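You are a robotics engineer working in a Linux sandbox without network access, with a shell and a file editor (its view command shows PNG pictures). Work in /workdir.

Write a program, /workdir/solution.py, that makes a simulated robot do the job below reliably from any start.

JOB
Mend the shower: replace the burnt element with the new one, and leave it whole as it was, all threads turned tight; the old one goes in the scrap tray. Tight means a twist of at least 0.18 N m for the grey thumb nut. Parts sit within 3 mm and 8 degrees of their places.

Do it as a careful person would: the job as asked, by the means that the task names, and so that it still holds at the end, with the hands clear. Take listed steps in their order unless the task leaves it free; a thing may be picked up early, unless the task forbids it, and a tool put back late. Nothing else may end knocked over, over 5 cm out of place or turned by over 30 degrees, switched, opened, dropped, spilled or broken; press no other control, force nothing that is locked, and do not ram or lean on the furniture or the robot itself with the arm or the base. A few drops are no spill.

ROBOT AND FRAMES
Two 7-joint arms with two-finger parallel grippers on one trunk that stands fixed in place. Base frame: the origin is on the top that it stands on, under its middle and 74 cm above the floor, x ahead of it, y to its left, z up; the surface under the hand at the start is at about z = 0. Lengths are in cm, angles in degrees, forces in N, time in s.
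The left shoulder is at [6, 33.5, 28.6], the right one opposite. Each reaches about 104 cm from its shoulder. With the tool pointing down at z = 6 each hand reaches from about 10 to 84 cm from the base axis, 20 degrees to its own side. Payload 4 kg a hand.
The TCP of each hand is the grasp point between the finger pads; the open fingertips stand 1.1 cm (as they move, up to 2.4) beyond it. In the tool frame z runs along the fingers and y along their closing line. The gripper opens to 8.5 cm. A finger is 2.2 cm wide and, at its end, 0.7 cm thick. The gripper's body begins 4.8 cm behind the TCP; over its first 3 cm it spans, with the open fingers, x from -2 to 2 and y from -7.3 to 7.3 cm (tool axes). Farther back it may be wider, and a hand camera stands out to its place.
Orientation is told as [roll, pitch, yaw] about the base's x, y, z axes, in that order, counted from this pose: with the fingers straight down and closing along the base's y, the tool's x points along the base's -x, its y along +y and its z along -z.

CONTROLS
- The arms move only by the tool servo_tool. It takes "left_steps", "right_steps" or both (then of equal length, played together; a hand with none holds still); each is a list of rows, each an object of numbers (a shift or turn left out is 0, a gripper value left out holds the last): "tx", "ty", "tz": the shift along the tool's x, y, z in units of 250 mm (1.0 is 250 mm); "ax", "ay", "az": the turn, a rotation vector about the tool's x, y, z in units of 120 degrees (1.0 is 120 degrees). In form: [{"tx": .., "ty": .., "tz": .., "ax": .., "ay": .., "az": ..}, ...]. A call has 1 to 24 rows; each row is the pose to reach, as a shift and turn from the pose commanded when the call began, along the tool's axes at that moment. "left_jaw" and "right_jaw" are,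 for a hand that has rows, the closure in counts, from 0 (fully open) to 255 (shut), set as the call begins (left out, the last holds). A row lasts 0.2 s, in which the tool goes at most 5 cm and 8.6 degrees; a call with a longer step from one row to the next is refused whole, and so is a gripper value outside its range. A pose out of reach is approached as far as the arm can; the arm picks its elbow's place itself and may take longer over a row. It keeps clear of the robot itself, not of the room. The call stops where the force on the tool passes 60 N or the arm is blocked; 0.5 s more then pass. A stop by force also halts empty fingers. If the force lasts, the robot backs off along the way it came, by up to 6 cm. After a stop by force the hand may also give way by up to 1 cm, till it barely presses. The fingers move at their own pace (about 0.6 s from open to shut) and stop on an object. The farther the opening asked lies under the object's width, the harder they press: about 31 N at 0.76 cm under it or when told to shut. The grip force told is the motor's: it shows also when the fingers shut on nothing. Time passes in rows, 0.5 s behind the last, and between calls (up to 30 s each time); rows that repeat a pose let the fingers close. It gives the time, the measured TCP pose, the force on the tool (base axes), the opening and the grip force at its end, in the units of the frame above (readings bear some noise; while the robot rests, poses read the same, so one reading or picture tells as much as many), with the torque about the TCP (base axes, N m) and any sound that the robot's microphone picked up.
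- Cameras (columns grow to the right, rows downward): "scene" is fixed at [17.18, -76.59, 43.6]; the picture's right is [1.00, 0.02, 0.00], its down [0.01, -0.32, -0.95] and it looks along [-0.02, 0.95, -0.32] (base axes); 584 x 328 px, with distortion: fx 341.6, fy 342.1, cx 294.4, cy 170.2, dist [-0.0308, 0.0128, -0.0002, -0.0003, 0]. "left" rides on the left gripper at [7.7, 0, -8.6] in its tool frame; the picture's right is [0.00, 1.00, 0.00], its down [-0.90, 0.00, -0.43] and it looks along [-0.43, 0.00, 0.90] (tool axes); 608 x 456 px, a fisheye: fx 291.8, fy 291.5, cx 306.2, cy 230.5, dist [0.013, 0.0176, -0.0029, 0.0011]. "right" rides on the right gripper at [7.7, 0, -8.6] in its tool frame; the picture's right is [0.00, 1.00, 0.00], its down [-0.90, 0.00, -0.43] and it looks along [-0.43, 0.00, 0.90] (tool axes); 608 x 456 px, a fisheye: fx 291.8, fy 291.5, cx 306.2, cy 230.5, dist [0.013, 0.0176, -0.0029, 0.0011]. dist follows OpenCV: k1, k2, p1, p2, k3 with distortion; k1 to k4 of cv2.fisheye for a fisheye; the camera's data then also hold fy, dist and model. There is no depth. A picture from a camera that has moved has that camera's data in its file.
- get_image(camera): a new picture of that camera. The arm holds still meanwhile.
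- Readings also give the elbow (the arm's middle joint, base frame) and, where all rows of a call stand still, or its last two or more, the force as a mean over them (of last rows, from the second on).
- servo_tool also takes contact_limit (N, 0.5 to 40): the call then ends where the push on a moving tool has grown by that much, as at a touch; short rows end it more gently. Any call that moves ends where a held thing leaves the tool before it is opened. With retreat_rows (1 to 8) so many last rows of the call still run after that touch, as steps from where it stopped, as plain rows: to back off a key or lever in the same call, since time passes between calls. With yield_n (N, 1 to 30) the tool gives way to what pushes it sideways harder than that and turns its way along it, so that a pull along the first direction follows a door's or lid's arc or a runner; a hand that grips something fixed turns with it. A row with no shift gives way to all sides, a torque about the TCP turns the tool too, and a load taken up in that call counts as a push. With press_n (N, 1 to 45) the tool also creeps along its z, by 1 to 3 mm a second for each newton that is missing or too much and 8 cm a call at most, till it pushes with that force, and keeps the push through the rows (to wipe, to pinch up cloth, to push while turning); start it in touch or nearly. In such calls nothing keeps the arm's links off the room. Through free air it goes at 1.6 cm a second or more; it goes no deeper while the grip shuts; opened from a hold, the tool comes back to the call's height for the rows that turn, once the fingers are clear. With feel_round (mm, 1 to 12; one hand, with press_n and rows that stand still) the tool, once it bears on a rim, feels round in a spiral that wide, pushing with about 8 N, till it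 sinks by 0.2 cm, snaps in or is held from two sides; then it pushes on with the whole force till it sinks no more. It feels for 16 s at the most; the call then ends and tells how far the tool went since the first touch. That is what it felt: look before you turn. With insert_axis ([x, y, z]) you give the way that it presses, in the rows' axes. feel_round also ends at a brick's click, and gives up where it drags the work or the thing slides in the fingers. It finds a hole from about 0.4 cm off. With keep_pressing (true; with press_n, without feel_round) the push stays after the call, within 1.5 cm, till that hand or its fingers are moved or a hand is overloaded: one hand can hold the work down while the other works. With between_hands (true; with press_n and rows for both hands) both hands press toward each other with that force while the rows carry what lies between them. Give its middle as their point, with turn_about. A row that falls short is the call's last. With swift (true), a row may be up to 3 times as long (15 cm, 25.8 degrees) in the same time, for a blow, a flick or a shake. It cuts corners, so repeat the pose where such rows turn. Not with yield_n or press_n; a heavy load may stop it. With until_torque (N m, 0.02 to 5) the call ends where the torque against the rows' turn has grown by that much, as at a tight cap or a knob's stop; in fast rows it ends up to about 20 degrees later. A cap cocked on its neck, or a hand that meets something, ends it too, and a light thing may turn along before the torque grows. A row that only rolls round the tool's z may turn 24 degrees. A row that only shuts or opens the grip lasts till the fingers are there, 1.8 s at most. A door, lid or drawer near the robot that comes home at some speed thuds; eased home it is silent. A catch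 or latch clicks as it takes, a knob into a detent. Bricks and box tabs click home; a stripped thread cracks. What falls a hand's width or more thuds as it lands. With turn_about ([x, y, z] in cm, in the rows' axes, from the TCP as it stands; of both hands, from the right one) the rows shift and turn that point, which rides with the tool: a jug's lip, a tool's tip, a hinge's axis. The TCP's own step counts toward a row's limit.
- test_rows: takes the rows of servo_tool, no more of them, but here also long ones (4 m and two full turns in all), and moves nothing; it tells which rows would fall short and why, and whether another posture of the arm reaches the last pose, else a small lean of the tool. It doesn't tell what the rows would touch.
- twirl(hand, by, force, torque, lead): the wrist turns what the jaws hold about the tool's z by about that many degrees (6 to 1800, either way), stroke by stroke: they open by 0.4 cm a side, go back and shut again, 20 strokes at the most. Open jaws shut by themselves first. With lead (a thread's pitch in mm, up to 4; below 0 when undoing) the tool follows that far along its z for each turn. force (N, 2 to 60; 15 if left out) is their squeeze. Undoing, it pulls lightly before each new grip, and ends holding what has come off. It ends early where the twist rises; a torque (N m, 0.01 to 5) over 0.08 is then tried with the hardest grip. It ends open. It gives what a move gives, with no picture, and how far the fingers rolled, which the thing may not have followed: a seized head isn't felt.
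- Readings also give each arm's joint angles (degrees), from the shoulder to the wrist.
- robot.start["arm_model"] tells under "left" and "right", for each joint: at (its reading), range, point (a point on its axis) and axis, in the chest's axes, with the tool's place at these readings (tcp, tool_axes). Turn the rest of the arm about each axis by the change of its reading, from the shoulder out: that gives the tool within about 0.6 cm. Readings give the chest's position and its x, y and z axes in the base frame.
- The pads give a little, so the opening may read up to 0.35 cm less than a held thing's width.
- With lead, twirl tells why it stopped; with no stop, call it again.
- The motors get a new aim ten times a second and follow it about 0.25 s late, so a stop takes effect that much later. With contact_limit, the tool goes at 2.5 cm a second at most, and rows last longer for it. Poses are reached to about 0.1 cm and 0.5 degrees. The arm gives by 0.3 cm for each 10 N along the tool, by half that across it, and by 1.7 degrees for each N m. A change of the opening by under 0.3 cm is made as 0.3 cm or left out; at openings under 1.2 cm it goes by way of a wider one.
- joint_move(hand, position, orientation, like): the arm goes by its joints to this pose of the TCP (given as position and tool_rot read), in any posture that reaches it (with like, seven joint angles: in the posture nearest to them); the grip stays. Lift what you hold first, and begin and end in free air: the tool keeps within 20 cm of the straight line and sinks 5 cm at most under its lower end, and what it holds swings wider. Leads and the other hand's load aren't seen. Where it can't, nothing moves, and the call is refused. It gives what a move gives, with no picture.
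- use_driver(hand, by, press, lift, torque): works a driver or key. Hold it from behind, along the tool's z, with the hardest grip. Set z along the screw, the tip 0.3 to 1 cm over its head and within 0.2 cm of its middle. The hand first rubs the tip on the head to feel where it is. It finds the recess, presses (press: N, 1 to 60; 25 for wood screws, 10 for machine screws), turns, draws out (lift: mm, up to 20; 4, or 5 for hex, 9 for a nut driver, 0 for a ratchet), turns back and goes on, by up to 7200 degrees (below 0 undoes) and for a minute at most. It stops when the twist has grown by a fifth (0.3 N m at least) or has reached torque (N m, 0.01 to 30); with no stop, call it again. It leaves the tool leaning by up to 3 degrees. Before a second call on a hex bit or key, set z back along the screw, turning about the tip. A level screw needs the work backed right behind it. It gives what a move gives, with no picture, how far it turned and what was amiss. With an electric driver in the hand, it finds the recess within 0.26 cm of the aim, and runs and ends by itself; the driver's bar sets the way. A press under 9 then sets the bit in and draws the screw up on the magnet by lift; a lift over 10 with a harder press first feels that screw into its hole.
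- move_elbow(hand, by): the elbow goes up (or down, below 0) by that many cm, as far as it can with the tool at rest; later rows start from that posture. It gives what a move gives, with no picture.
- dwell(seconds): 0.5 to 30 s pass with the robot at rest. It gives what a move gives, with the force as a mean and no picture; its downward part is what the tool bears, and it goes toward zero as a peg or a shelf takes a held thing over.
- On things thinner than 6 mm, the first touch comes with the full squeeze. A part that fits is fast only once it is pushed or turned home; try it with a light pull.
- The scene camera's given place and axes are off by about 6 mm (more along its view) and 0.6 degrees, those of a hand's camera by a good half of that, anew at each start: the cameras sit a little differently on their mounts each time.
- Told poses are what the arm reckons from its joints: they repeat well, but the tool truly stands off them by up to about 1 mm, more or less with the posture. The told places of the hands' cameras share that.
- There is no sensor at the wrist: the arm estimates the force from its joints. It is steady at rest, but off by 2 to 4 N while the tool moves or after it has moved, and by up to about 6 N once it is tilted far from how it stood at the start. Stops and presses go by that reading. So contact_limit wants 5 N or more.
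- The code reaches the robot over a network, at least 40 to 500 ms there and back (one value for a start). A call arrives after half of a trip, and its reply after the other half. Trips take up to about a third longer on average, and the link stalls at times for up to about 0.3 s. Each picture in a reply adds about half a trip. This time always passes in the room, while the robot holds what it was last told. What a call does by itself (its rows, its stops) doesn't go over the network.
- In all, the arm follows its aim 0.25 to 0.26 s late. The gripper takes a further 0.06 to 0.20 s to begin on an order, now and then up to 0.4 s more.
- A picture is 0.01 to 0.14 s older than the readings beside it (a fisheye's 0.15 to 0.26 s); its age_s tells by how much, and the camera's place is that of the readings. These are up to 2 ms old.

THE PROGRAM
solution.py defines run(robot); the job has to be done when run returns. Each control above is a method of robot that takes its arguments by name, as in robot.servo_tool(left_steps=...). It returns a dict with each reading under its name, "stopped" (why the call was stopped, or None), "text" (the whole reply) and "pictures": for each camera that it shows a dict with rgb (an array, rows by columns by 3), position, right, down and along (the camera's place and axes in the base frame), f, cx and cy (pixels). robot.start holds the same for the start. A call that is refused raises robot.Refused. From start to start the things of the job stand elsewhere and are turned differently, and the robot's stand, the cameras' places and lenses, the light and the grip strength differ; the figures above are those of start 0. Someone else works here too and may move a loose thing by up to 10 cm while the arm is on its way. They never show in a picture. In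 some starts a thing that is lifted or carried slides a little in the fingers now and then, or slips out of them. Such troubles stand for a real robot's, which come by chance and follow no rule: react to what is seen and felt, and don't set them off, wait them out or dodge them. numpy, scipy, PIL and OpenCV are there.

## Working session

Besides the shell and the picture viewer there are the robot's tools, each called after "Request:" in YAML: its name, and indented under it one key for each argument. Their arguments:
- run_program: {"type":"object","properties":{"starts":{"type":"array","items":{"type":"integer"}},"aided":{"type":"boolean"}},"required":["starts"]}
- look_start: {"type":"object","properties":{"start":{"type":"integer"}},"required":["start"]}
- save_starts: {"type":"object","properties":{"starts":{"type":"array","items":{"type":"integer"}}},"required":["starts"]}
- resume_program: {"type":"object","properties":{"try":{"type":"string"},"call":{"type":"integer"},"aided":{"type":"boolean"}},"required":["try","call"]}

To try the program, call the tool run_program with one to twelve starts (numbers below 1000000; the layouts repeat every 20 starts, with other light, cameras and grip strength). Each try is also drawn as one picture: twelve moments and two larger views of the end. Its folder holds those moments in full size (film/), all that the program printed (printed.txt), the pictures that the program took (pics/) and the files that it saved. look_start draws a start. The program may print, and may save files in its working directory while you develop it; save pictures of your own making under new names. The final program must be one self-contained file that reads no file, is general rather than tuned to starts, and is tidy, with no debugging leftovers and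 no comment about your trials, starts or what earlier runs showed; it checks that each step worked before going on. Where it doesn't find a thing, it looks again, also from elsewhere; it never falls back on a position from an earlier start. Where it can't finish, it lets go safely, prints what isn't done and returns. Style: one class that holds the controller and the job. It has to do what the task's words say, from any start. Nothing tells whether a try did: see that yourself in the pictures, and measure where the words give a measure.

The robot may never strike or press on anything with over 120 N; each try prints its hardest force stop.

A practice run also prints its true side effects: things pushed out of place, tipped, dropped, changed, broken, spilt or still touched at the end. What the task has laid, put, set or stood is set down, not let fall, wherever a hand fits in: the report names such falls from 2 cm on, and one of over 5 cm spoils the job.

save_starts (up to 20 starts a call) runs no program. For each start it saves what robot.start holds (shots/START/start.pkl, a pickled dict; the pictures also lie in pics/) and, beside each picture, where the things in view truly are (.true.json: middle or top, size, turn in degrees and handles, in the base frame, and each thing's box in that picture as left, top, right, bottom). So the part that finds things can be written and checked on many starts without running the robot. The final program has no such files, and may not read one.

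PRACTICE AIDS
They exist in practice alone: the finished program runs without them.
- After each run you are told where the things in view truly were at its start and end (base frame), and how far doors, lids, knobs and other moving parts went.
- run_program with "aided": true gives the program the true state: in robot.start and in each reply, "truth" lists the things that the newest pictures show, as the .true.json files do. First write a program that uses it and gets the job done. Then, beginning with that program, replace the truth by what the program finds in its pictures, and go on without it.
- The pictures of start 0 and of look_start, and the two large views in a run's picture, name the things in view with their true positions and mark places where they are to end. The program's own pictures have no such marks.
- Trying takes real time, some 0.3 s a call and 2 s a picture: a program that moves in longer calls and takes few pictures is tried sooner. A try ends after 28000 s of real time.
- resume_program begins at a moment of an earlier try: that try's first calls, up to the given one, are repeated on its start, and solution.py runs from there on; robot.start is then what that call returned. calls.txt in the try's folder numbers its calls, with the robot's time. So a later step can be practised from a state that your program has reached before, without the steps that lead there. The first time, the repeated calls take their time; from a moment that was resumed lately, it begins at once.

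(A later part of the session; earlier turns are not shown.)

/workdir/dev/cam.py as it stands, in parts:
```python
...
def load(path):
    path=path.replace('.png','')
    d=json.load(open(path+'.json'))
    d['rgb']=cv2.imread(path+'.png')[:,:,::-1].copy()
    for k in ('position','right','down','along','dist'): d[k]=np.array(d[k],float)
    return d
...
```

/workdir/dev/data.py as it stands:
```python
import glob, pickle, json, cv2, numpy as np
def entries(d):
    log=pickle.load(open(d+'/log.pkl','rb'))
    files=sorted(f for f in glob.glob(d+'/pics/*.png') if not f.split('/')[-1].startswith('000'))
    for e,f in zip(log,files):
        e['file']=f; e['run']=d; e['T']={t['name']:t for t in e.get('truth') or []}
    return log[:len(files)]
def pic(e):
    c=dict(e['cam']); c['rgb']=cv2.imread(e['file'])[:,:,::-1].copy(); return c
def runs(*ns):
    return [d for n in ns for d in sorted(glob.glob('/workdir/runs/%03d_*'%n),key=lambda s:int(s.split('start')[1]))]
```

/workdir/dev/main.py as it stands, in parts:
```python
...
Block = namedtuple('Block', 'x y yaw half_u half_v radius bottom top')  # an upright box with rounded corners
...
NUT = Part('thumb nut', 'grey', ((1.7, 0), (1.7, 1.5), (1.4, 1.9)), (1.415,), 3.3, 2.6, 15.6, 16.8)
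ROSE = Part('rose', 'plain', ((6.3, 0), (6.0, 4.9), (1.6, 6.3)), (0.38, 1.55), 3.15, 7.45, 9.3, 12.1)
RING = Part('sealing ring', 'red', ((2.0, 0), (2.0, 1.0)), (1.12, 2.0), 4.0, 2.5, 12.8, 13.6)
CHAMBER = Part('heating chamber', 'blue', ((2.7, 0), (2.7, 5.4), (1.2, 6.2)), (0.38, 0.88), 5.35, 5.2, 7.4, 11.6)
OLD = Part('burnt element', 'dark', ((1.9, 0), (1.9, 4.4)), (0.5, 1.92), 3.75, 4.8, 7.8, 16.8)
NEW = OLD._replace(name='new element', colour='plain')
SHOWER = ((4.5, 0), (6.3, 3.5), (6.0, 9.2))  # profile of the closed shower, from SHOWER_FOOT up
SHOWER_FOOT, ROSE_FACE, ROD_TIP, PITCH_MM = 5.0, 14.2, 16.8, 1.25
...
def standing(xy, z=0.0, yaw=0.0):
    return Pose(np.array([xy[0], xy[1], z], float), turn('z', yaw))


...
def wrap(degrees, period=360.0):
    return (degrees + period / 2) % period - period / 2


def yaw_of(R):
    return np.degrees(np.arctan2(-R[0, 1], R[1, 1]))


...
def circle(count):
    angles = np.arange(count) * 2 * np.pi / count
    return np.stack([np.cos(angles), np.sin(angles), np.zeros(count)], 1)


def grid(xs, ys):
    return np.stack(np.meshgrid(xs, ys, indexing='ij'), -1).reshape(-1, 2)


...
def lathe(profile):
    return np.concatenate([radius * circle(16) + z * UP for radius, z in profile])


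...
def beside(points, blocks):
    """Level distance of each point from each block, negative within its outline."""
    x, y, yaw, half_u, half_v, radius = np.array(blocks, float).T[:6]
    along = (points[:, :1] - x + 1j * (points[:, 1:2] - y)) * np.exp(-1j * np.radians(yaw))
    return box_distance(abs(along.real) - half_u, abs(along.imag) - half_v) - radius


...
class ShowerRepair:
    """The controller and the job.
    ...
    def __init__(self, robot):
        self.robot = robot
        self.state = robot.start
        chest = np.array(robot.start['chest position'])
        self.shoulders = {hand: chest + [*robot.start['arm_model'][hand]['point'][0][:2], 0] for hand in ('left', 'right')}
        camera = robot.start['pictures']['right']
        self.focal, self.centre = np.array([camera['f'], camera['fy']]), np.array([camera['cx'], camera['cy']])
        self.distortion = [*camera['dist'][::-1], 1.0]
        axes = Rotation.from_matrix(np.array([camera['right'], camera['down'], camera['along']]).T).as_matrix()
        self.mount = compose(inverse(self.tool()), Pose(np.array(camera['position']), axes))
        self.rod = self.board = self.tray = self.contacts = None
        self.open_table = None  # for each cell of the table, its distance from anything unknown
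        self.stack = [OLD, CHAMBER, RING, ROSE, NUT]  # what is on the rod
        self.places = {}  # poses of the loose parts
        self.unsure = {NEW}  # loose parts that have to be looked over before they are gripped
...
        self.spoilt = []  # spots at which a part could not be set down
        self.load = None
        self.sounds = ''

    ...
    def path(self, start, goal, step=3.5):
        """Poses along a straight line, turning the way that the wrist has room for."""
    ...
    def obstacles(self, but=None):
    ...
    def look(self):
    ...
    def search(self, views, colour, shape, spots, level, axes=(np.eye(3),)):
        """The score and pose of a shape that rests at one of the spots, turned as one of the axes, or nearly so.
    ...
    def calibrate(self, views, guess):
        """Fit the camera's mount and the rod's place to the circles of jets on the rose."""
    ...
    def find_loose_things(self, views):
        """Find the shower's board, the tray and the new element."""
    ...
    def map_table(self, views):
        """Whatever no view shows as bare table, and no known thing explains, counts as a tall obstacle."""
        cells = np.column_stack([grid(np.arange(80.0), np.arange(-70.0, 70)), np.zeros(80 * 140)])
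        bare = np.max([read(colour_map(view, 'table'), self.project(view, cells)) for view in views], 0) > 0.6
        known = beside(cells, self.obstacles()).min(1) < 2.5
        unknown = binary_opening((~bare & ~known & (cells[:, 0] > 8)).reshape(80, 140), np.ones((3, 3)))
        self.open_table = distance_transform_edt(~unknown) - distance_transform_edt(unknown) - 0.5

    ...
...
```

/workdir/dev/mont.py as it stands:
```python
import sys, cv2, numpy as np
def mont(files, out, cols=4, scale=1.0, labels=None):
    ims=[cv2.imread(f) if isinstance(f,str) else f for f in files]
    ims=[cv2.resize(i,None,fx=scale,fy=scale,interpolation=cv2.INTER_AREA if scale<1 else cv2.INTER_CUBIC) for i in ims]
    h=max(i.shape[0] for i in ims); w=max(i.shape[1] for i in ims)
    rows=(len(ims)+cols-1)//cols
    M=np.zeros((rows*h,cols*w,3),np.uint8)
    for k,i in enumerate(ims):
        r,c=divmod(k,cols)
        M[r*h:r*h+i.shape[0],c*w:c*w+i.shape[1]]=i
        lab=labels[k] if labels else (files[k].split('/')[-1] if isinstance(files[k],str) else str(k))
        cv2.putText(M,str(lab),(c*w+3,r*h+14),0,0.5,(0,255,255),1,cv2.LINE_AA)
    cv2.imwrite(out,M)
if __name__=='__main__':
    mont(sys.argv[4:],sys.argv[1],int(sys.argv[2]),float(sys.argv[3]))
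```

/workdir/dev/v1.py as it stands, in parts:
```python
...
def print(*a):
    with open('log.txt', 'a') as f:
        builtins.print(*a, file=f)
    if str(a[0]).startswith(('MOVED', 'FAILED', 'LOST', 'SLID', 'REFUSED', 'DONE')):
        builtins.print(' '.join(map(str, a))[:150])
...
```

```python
            grip = drawn_back(Pose(target, pointing(yaw, lean)), 1.2 if upright(pose) else 0.4)
            too_low = floor + 0.25 - placed(grip, fingertips(part.width))[:, 2].min()
            options.append((cost, drawn_back(grip, max(too_low, 0) / np.cos(np.radians(lean))), lean))
        return options

    def pick(self, part):
        """Grip a loose part and lift it; False if it isn't as it was seen last."""
        pose, blocks, options = self.places[part], self.obstacles(part), []
        top = middle(part, pose) + height(part) / 2 * UP
        for cost, grip, lean in self.grip_options(part, pose):
            camera = compose(drawn_back(grip, 4), self.mount).p
            hidden = self.distance(top + np.linspace(0.2, 0.8, 7)[:, None] * (camera - top), blocks).min() < 0.8
            options.append((cost + 3 * hidden, grip, lean))
        _, grip, lean = self.choose(options, part.width + PLAY, part)
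        self.jaws(part.width + PLAY)
        self.travel(drawn_back(grip, 12))
        for distance, limit in ((12, 1.0), (4, 0.4)):
            self.move(drawn_back(grip, distance))
            seen = self.sight(self.look(), part, pose)
            if not seen or np.linalg.norm(seen.p - pose.p) > limit:
                self.move(drawn_back(grip, 12))
                return False
            grip, pose = shifted(grip, seen.p - pose.p), seen
            self.places[part] = pose
        self.move(drawn_back(grip, 3.5))
        if not self.follow(self.path(self.tool(), grip, 0.5), contact_limit=9):
            self.jaws(0)
            if self.grips(part):
                view = self.look()
                seen = self.sight(view, part, pose) if upright(pose) else None
                self.take_hold(part, seen or pose, lean)
                if seen and part is NEW:
                    self.find_tabs(view)
                del self.places[part]
                self.move(drawn_back(self.tool(), 3))
                return True
            self.jaws(part.width + PLAY)
        self.move(drawn_back(grip, 12))
        return False

    def find_tabs(self, view):
        plainness, pose = self.tabs(view, self.load.part, self.held())
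        if plainness > 0.4:
            self.take_hold(self.load.part, pose, self.load.lean)

    def fetch(self, part):
        """Take up a loose part, the right way up; one that has fallen over is set on its foot first."""
        for _ in range(12):
            if part in self.unsure:
                self.seek(part)
            if not self.pick(part):
                self.unsure.add(part)
            elif part is OLD or upright(self.held()) and (part is not NUT or self.load.lean == 0):
                return
            else:
                self.park(part)
        raise RuntimeError('the %s cannot be taken up' % part.name)

    def set_down(self, spots, leans, play):
        """Set the load down at one of the spots (cost, xy) and let go; False if the way down is not free."""
        part, hold, _ = self.load
        shape = np.concatenate([placed(hold, lathe(part.profile)), fingertips(part.width)])
        options = []
        for yaw, lean in grid(np.arange(0, 360, 15), leans):
            R = pointing(yaw, lean)
            offset = [*(R @ middle(part, hold))[:2], (shape @ R.T)[:, 2].min()]
            for cost, spot in spots:
                goal = Pose(np.array([*spot, self.ground(spot[None])[0]]) - offset, R)
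                after = compose(goal, hold)
                stuck = not upright(after) and not any(self.reaches(grip) and extra == 0 for extra, grip, _ in self.grip_options(part, after))
                options.append((cost + abs(lean - leans[0]) / 8 + 6 * stuck, goal))
        goal = self.choose(options, part.width + play)[1]
        self.travel(shifted(goal, 4 * UP))
        self.check_hold()
        slid = self.tool().R @ (self.load.hold.p - hold.p)
        self.move(shifted(goal, 1.2 * UP - slid))
        self.lower(2.2, 6)
        pose = self.held()
        if self.tool().p[2] + slid[2] - goal.p[2] > 0.7:
            self.spoilt.append(pose.p[:2])
            self.move(shifted(goal, 6 * UP))
            return False
        self.release(play)
        self.places[part] = shifted(pose, (self.ground(pose.p[None])[0] - placed(pose, lathe(part.profile))[:, 2].min()) * UP)
        self.move(drawn_back(self.tool(), 10))
        return True

    def parking_spot(self, part):
        """A spot in easy reach, with room all round and no tall thing on the way from the shower."""
        spots = grid(np.arange(9, 58, 1.5), np.arange(-50, 50, 1.5))
        blocks = self.obstacles()
        gaps = beside(spots, blocks)
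        tall = np.minimum(gaps[:, blocks[:, 7] > 10].min(1), self.beside_unknown(spots))
        room = np.minimum(gaps.min(1), tall) - max(part.profile[0][0], 4)
        way = np.min([self.beside_unknown(self.rod + share * (spots - self.rod)) for share in (0.25, 0.5, 0.75)], 0)
        reach = np.linalg.norm(spots - self.shoulders['right'][:2], axis=1)
        score = np.minimum(room, 6) + np.minimum(tall, 14) / 2 + np.minimum(way, 10) / 2 - np.linalg.norm(spots - self.rod, axis=1) / 20
        usable = (room > 0.5) & (reach > 33) & (reach < 64)
        for spot in self.spoilt:
            usable &= np.linalg.norm(spots - spot, axis=1) > 6
        if not usable.any():
            raise RuntimeError('there is no room on the table for the ' + part.name)
        return spots[usable][score[usable].argmax()]

    def park(self, part):
        """Set the held part on the table; one that was gripped to be turned gets its quarter turn."""
        lean = TIP_OVER if self.load.lean == TIP_BACK else self.load.lean
        if not any(self.set_down([(0, self.parking_spot(part))], [lean], PLAY) for _ in range(3)):
            raise RuntimeError('the %s cannot be set down' % part.name)
        seen = self.sight(self.look(), part, self.places[part]) if lean != TIP_OVER else None
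        if seen:
            self.places[part] = seen
        else:
            self.seek(part)
        return True

    def scrap(self, part):
        """Set the burnt element in the tray, and see that it is there."""
        for _ in range(3):
            before = self.tray.p
            if not self.find_tray(self.look_round(before + 4 * UP), before[:2] + patch(14, 2)):
                self.find_tray(self.scan(STATIONS[0]), grid(np.arange(0, 62, 2.0), np.arange(-56, 56, 2.0)))
            elif np.linalg.norm(self.tray.p - before) < 1.5:
                break
        spots = [(np.hypot(*offset) / 10, placed(self.tray, np.r_[offset, 0])[:2]) for offset in grid((0, -3, 3), (0, -1.5, 1.5))]
        leans = self.load.lean + np.array([0, -8, 8, -16, 16, -24, 24])
        if not self.set_down(spots, leans, 1.0):
            raise RuntimeError('something is in the way in the tray')
        self.seek(part)
        return self.in_tray(part)

    def in_tray(self, part):
        return (abs(placed(inverse(self.tray), middle(part, self.places[part]))[:2]) < np.array(TRAY[:2]) / 2).all()

    # Work on the rod

    def take_off(self, part):
        """Grip a part on the rod, unscrewing it if it is the nut, and lift it clear."""
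        pose = standing(self.rod, part.seat)
        grip = self.rolled(pose.p + part.grip * UP, -90 if part is NUT else 0)
        self.jaws(part.width + PLAY)
        self.travel(self.above(grip, max(grip.p[2] + 2.5, 21)))
        self.settle(shifted(grip, 2.5 * UP))
        if self.follow(self.path(self.tool(), grip, 0.5), contact_limit=9):
            raise RuntimeError('something is in the way of the ' + part.name)
        if part is NUT:
            self.unscrew(grip)
            pose = shifted(pose, (self.tool().p[2] - grip.p[2]) * UP)
        else:
            self.jaws(0)
        self.stack.remove(part)
        if part is CHAMBER and RING in self.stack:  # it rides on the chamber
            self.stack.remove(RING)
        if not self.grips(part):
            raise InterruptedError
        self.take_hold(part, pose)
        if part in (OLD, NEW):
            self.find_tabs(self.look())
            if self.contacts is None:
                self.contacts = yaw_of(self.held().R)
        lift = ROD_TIP + 2.0 - pose.p[2]
        self.move(Pose(self.tool().p + UP, turn('z', -15 * (part is NUT)) @ self.tool().R), step=0.4)
        self.move(Pose(self.tool().p + (lift - 1) * UP, turn('z', -75 * (part is NUT)) @ self.tool().R), step=1.5)
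        self.check_hold()

    def unscrew(self, grip):
        for _ in range(7):
            if 'come off' in self.call('twirl', hand='right', by=-720, force=40, lead=-PITCH_MM):
                return
            self.move(self.above(grip, min(self.tool().p[2], grip.p[2] + ROD_TIP - NUT.seat)))
        raise RuntimeError('the thumb nut does not come off')

    def thread_on(self, part):
        """Bring the held part's hole over the rod and feel it on; if it misses, try close around."""
        if part is NEW:
            yaws = [(0, self.contacts + 120 * k) for k in range(3)]
        else:
            yaws = [(0 if part is NUT else abs(wrap(yaw)) / 10, yaw) for yaw in range(0, 360, 10)]
        options = [(cost, compose(standing(self.rod, part.touch, yaw), inverse(self.load.hold)), yaw) for cost, yaw in yaws]
        if part is NUT:  # leave the wrist room for a first long stroke
            options = [(abs(self.posture(pose)[6] - 90) / 10, pose, yaw) for _, pose, yaw in options]
        yaw = self.choose(options, part.width)[2]

        def aim(z, offset=(0, 0)):
            return compose(standing(self.rod + offset, z, yaw), inverse(self.load.hold))

        self.travel(aim(ROD_TIP + 2.5))
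        self.check_hold()
        for offset in np.concatenate([[(0, 0)], 0.13 * circle(6)[:, :2], 0.26 * circle(10)[:, :2], 0.39 * circle(14)[:, :2]]):
            self.settle(aim(part.touch + 0.7, offset))
            if not self.lower(2.2, 8, step=0.25):
                return
            self.check_hold()
            if part.touch - self.held().p[2] > {NUT: 0.27, RING: 0.5}.get(part, 0.9):
                return
        self.move(aim(ROD_TIP + 2.5))
        raise RuntimeError('the %s does not go on the rod' % part.name)

    def push_home(self, part):
        """Lower the held part to its seat, where the element has to click, and let go; tells whether it did."""
        self.sounds = ''
        for _ in range(4):
            left = self.held().p[2] - part.seat
            if left > 0.4:
                self.lower(left + 1.0, 10, step=0.5)
        for force in (26, 32, 38):
            if part is NEW and 'snap' not in self.sounds:
                self.lower(1.5, force, step=0.2)
        self.release()
        return part is not NEW or 'snap' in self.sounds

    def screw_tight(self):
        """Run the nut down, then prove it with a harder grip and twist; tells whether it stood that."""
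        grip, self.load = Pose(np.array([*self.rod, 0.0]), self.tool().R), None
        for _ in range(7):
            stopped = self.call('twirl', hand='right', by=540, force=20, lead=PITCH_MM, torque=0.2)
            self.move(self.above(grip, max(self.tool().p[2], NUT.seat + NUT.grip)))
            if stopped and 'torque' in self.call('twirl', hand='right', by=120, force=40, lead=PITCH_MM, torque=0.3):
                return True
        return False

    def fit(self, part):
        """Put the held part in its place on the rod; tells whether it sits there as it should."""
        self.thread_on(part)
        home = self.screw_tight() if part is NUT else self.push_home(part)
        self.rise(22.5)
        proud = self.standing_proud(part)
        if proud is None:
            raise InterruptedError
        self.stack.append(part)
        return home and proud < 0.4

    def fit_ring(self):
        """The ring comes back on the chamber; it is fitted by itself only if it has fallen off."""
        proud = self.standing_proud(RING)
        if proud is None:
            self.places[RING] = self.dropped.get(CHAMBER, standing(self.rod))
            self.unsure.add(RING)
        else:
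            self.stack.append(RING)
        if proud is None or proud > 0.4:
            self.carry(RING, self.fit)

    def recover(self, part):
        """Find a part that has left the fingers: it has slid back down the rod, or it lies somewhere below."""
        self.load, below = None, self.tool().p[:2]
        self.jaws(part.width + PLAY)
        self.rise(22.5)
        if np.linalg.norm(below - self.rod) < 4 and self.standing_proud(part) is not None:
            self.stack.append(part)
        else:
            self.places[part] = self.dropped[part] = standing(below)
            self.seek(part)

    def carry(self, part, deliver):
        """Take a part from wherever it is and deliver it, again if that fails or the part slips."""
        for _ in range(6):
            try:
                if part in self.stack:
                    self.take_off(part)
                else:
                    self.fetch(part)
                if deliver(part):
                    return
            except InterruptedError:
                self.recover(part)
        raise RuntimeError('the %s could not be brought to its place' % part.name)

    # The job

    def withdraw(self):
        """Put down what is still held and take the hand clear."""
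        try:
            if self.load:
                self.rise(ROD_TIP + 2.5 + self.load.part.grip)
                self.park(self.load.part)
        except (RuntimeError, InterruptedError, self.robot.Refused):
            if self.load and self.grips(self.load.part):
                self.lower(self.tool().p[2], 6, step=0.5)
            self.load = None
        self.jaws(max(self.state['right_finger_gap'], 7.0))
        self.rise(36)

    def run(self):
        steps = [('find the shower and its things', self.survey)]
        steps += [('take off the ' + part.name, partial(self.carry, part, self.park)) for part in (NUT, ROSE, CHAMBER)]
        steps += [('put the burnt element in the scrap tray', partial(self.carry, OLD, self.scrap))]
        steps += [('fit the ' + part.name, self.fit_ring if part is RING else partial(self.carry, part, self.fit))
                  for part in (NEW, CHAMBER, RING, ROSE, NUT)]
        try:
            while steps:
                steps[0][1]()
                del steps[0]
            print('The shower is mended.')
        except (RuntimeError, self.robot.Refused) as error:
            print('Stopped, as %s. Not done: %s.' % (error, '; '.join(name for name, _ in steps)))
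        try:
            self.withdraw()
        except (RuntimeError, InterruptedError, self.robot.Refused) as error:
            print('The hand is not clear, as %s.' % error)


def run(robot):
    ShowerRepair(robot).run()
```

```text
New file created successfully at /workdir/dev/main.py
```

```bash
cd /workdir && sed -i "s/        self.spoilt = \[\]  # spots/        self.dropped = {}  # where parts left the fingers\n        self.spoilt = []  # spots/" dev/main.py && cat > dev/off.py <<'E'
"""offline harness on v1 datasets"""
import sys; sys.path.insert(0,'/workdir/dev')
import pickle, time, numpy as np, cv2
import main as M
from main import *
from data import entries, runs, pic
from mont import mont
np.set_printoptions(precision=2, suppress=True, linewidth=200)
TN={NUT:'grey thumb nut',ROSE:'shower rose',RING:'red sealing ring',CHAMBER:'blue heating chamber',OLD:'burnt element',NEW:'new element'}
class Fake:
    Refused=OSError
    def __init__(s): s.start=pickle.load(open('/workdir/shots/0/start.pkl','rb'))
    def dwell(s,**k): return dict(s.e['state'],stopped=None)
    def get_image(s,camera): return {'pictures':{'right':pic(s.e)}}
def job():
    return ShowerRepair(Fake())
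def view(j,e):
    j.robot.e=e; return j.look()
def setup(d,full=True):
    E=entries(d); j=job(); V=[view(j,e) for e in E[:11]]
    j.calibrate(V[3:],np.array(E[3]['T']['shower rose']['centre'][:2]))
    T={}
    for e in E[:11]: T.update(e['T'])
    j.board=standing(j.rod); j.tray=standing(T['scrap']['top'],0,T['scrap']['yaw'])
    j.places[NEW]=standing(T['new element']['centre']); j.map_table(V); del j.places[NEW]
    return j,E,V,T
E
cat > /tmp/t1.py <<'E'
import sys; sys.path.insert(0,'dev')
from off import *
ims=[]
for d in runs(15,16):
    E=entries(d); j=job(); t0=time.time()
    V=[view(j,e) for e in E[:11]]; T={}
    for e in E[:11]: T.update(e['T'])
    spots = grid(np.arange(8, 56, 1.5), np.arange(-40, 40, 1.5))
    s,sh=j.search(V[:3],'plain',lathe(SHOWER),spots,lambda at: np.full(len(at), SHOWER_FOOT))
    xy=np.array(T['shower rose']['centre'][:2]); t1=time.time()
    ok=j.calibrate(V[3:],sh.p[:2]); t2=time.time()
    if not ok: print(d,'calib failed',s,sh.p); continue
    sc=[]; o=j.search
    def spy(*a,**k):
        r=o(*a,**k); sc.append(round(float(r[0]),2)); return r
    j.search=spy
    ok=j.find_loose_things(V); t3=time.time(); j.map_table(V)
    print(d[-11:],'shower %.2f'%s,sh.p[:2]-xy,'rod',j.rod-xy,sc,'board %.0f'%wrap(yaw_of(j.board.R),180),'tray',j.tray.p[:2]-T['scrap']['top'][:2],'%.0f'%wrap(yaw_of(j.tray.R)-T['scrap']['yaw'],180),'new',j.places[NEW].p[:2]-T['new element']['centre'][:2],'t %.1f %.1f %.1f'%(t1-t0,t2-t1,t3-t2),flush=True)
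    cells=np.column_stack([grid(np.arange(80.0), np.arange(-70.0, 70)), np.zeros(80 * 140)])
    im=np.full((80,140,3),200,np.uint8); im[j.open_table<0]=(0,0,200); im[(beside(cells,j.obstacles()).min(1)<0).reshape(80,140)]=(90,90,90)
    L=T['leaflet']; im[abs(beside(cells,[Block(*L['centre'][:2],L['yaw'],21,9.65,0,0,1)])[:,0]).reshape(80,140)<0.5]=(0,0,0)
    for p in (NUT,ROSE,CHAMBER):
        sp=j.parking_spot(p); j.places[p]=standing(sp); cv2.circle(im,(int(sp[1]+70),int(sp[0])),int(p.profile[0][0]),(255,0,0),1)
    ims.append(im[::-1,::-1].copy())
mont(ims,'pics/m1.png',4,3.3)
E
time python /tmp/t1.py
```

```text
/015_start1 shower 0.71 [0.32 0.  ] rod [0.01 0.02] [0.42, 0.78, 0.73] board -80 tray [-0.14  0.15] 0 new [-0.07  0.01] t 0.3 0.6 2.8
/015_start2 shower 0.66 [-0.32  0.  ] rod [ 0.01 -0.01] [0.47, 0.78, 0.63] board 87 tray [0.04 0.02] 4 new [-0.14 -0.05] t 0.3 0.5 3.4
/015_start3 shower 0.70 [ 0.   -0.55] rod [ 0.06 -0.11] [0.49, 0.72, 0.71] board 89 tray [ 0.31 -0.13] -3 new [ 0.09 -0.14] t 0.3 0.5 3.8
/015_start4 shower 0.66 [0.63 0.08] rod [ 0. -0.] [0.44, 0.83, 0.5] board 85 tray [-0.18  0.11] -3 new [ 35.69 -49.94] t 0.3 0.6 3.2
/015_start7 shower 0.68 [0.   0.08] rod [0.03 0.06] [0.45, 0.84, 0.63] board 1 tray [-0.02  0.02] -2 new [ 0.32 -0.11] t 0.3 0.5 3.0
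/015_start8 shower 0.71 [0.32 0.32] rod [-0.03 -0.06] [0.44, 0.77, 0.73] board -80 tray [-0.24 -0.22] -4 new [-0.07 -0.22] t 0.3 0.5 3.0
015_start11 shower 0.59 [-0.23  0.  ] rod [-0.03 -0.01] [0.44, 0.77, 0.67] board -90 tray [-0.32  0.43] 2 new [0.02 0.02] t 0.3 0.5 3.0
015_start12 shower 0.70 [-0.32 -0.32] rod [ 0.02 -0.04] [0.47, 0.76, 0.77] board 87 tray [0.45 0.18] -3 new [ 0.14 -0.14] t 0.3 0.5 3.2
015_start13 shower 0.77 [0.55 0.55] rod [ 0.01 -0.  ] [0.48, 0.74, 0.81] board 3 tray [-0.52 -1.47] -2 new [0.08 0.03] t 0.3 0.5 3.1
015_start16 shower 0.70 [0.   0.73] rod [-0.01  0.04] [0.48, 0.7, 0.79] board 0 tray [-0.16 -1.28] 2 new [0.01 0.1 ] t 0.3 0.5 3.0
015_start17 shower 0.74 [-0.18  0.26] rod [-0.01  0.01] [0.48, 0.77, 0.68] board 1 tray [-0.17 -0.71] -2 new [-0.17 -0.17] t 0.3 0.5 3.0
015_start18 shower 0.85 [ 0.   -0.08] rod [ 0.07 -0.02] [0.52, 0.78, 0.7] board 1 tray [ 0.25 -0.28] -1 new [ 0.17 -0.06] t 0.3 0.5 2.9
/016_start2 shower 0.67 [-0.32  0.  ] rod [ 0.   -0.04] [0.44, 0.77, 0.62] board -84 tray [0.04 0.02] 6 new [-0.14 -0.05] t 0.3 0.5 3.0
/016_start8 shower 0.70 [0.32 0.32] rod [-0.02 -0.06] [0.44, 0.77, 0.7] board -80 tray [-0.24 -0.55] -4 new [-0.07 -0.13] t 0.3 0.5 2.9
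016_start16 shower 0.70 [0.   0.73] rod [-0.02  0.04] [0.41, 0.71, 0.74] board -84 tray [-0.16 -0.96] 0 new [-0.03  0.1 ] t 0.3 0.5 2.7
016_start20 shower 0.75 [0.32 0.24] rod [ 0.01 -0.04] [0.56, 0.8, 0.69] board 0 tray [0.05 0.03] 3 new [ 0.07 -0.  ] t 0.3 0.5 2.8
016_start25 shower 0.67 [-0.5   0.18] rod [ 0.02 -0.02] [0.41, 0.75, 0.76] board 89 tray [-0.1  -1.57] -2 new [-0.04 -0.03] t 0.3 0.4 2.9
016_start26 shower 0.63 [ 0.87 -0.18] rod [ 0.01 -0.01] [0.4, 0.84, 0.7] board 88 tray [ 0.3  -0.44] 1 new [-0.05  0.08] t 0.3 0.5 2.7
016_start29 shower 0.72 [-0.32  0.32] rod [0.04 0.13] [0.44, 0.77, 0.78] board -80 tray [0.12 0.25] 6 new [-0.03  0.2 ] t 0.3 0.5 3.5
016_start30 shower 0.75 [-0.32 -0.24] rod [-0.07  0.03] [0.47, 0.8, 0.77] board 0 tray [0.07 0.22] -1 new [-0.14  0.11] t 0.3 0.6 3.7
016_start34 shower 0.85 [-0.18  0.23] rod [ 0.01 -0.03] [0.43, 0.79, 0.58] board 89 tray [-0.02  0.06] 4 new [-0.16  0.06] t 0.3 0.5 3.8
016_start35 shower 0.64 [ 0.   -0.55] rod [ 0.04 -0.02] [0.48, 0.81, 0.73] board 88 tray [-0.02  0.02] -1 new [ 0.21 -0.13] t 0.3 0.5 3.2
016_start39 shower 0.84 [-0.18  0.18] rod [0.04 0.09] [0.46, 0.71, 0.72] board -90 tray [-0.28  0.68] -3 new [0.14 0.11] t 0.3 0.6 3.9
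016_start41 shower 0.59 [0.   0.73] rod [-0.02  0.03] [0.45, 0.8, 0.7] board 89 tray [-0.14  0.15] 0 new [-0.16 -0.06] t 0.3 0.6 3.8
real	1m43.556s
user	1m42.037s
sys	0m3.654s
```

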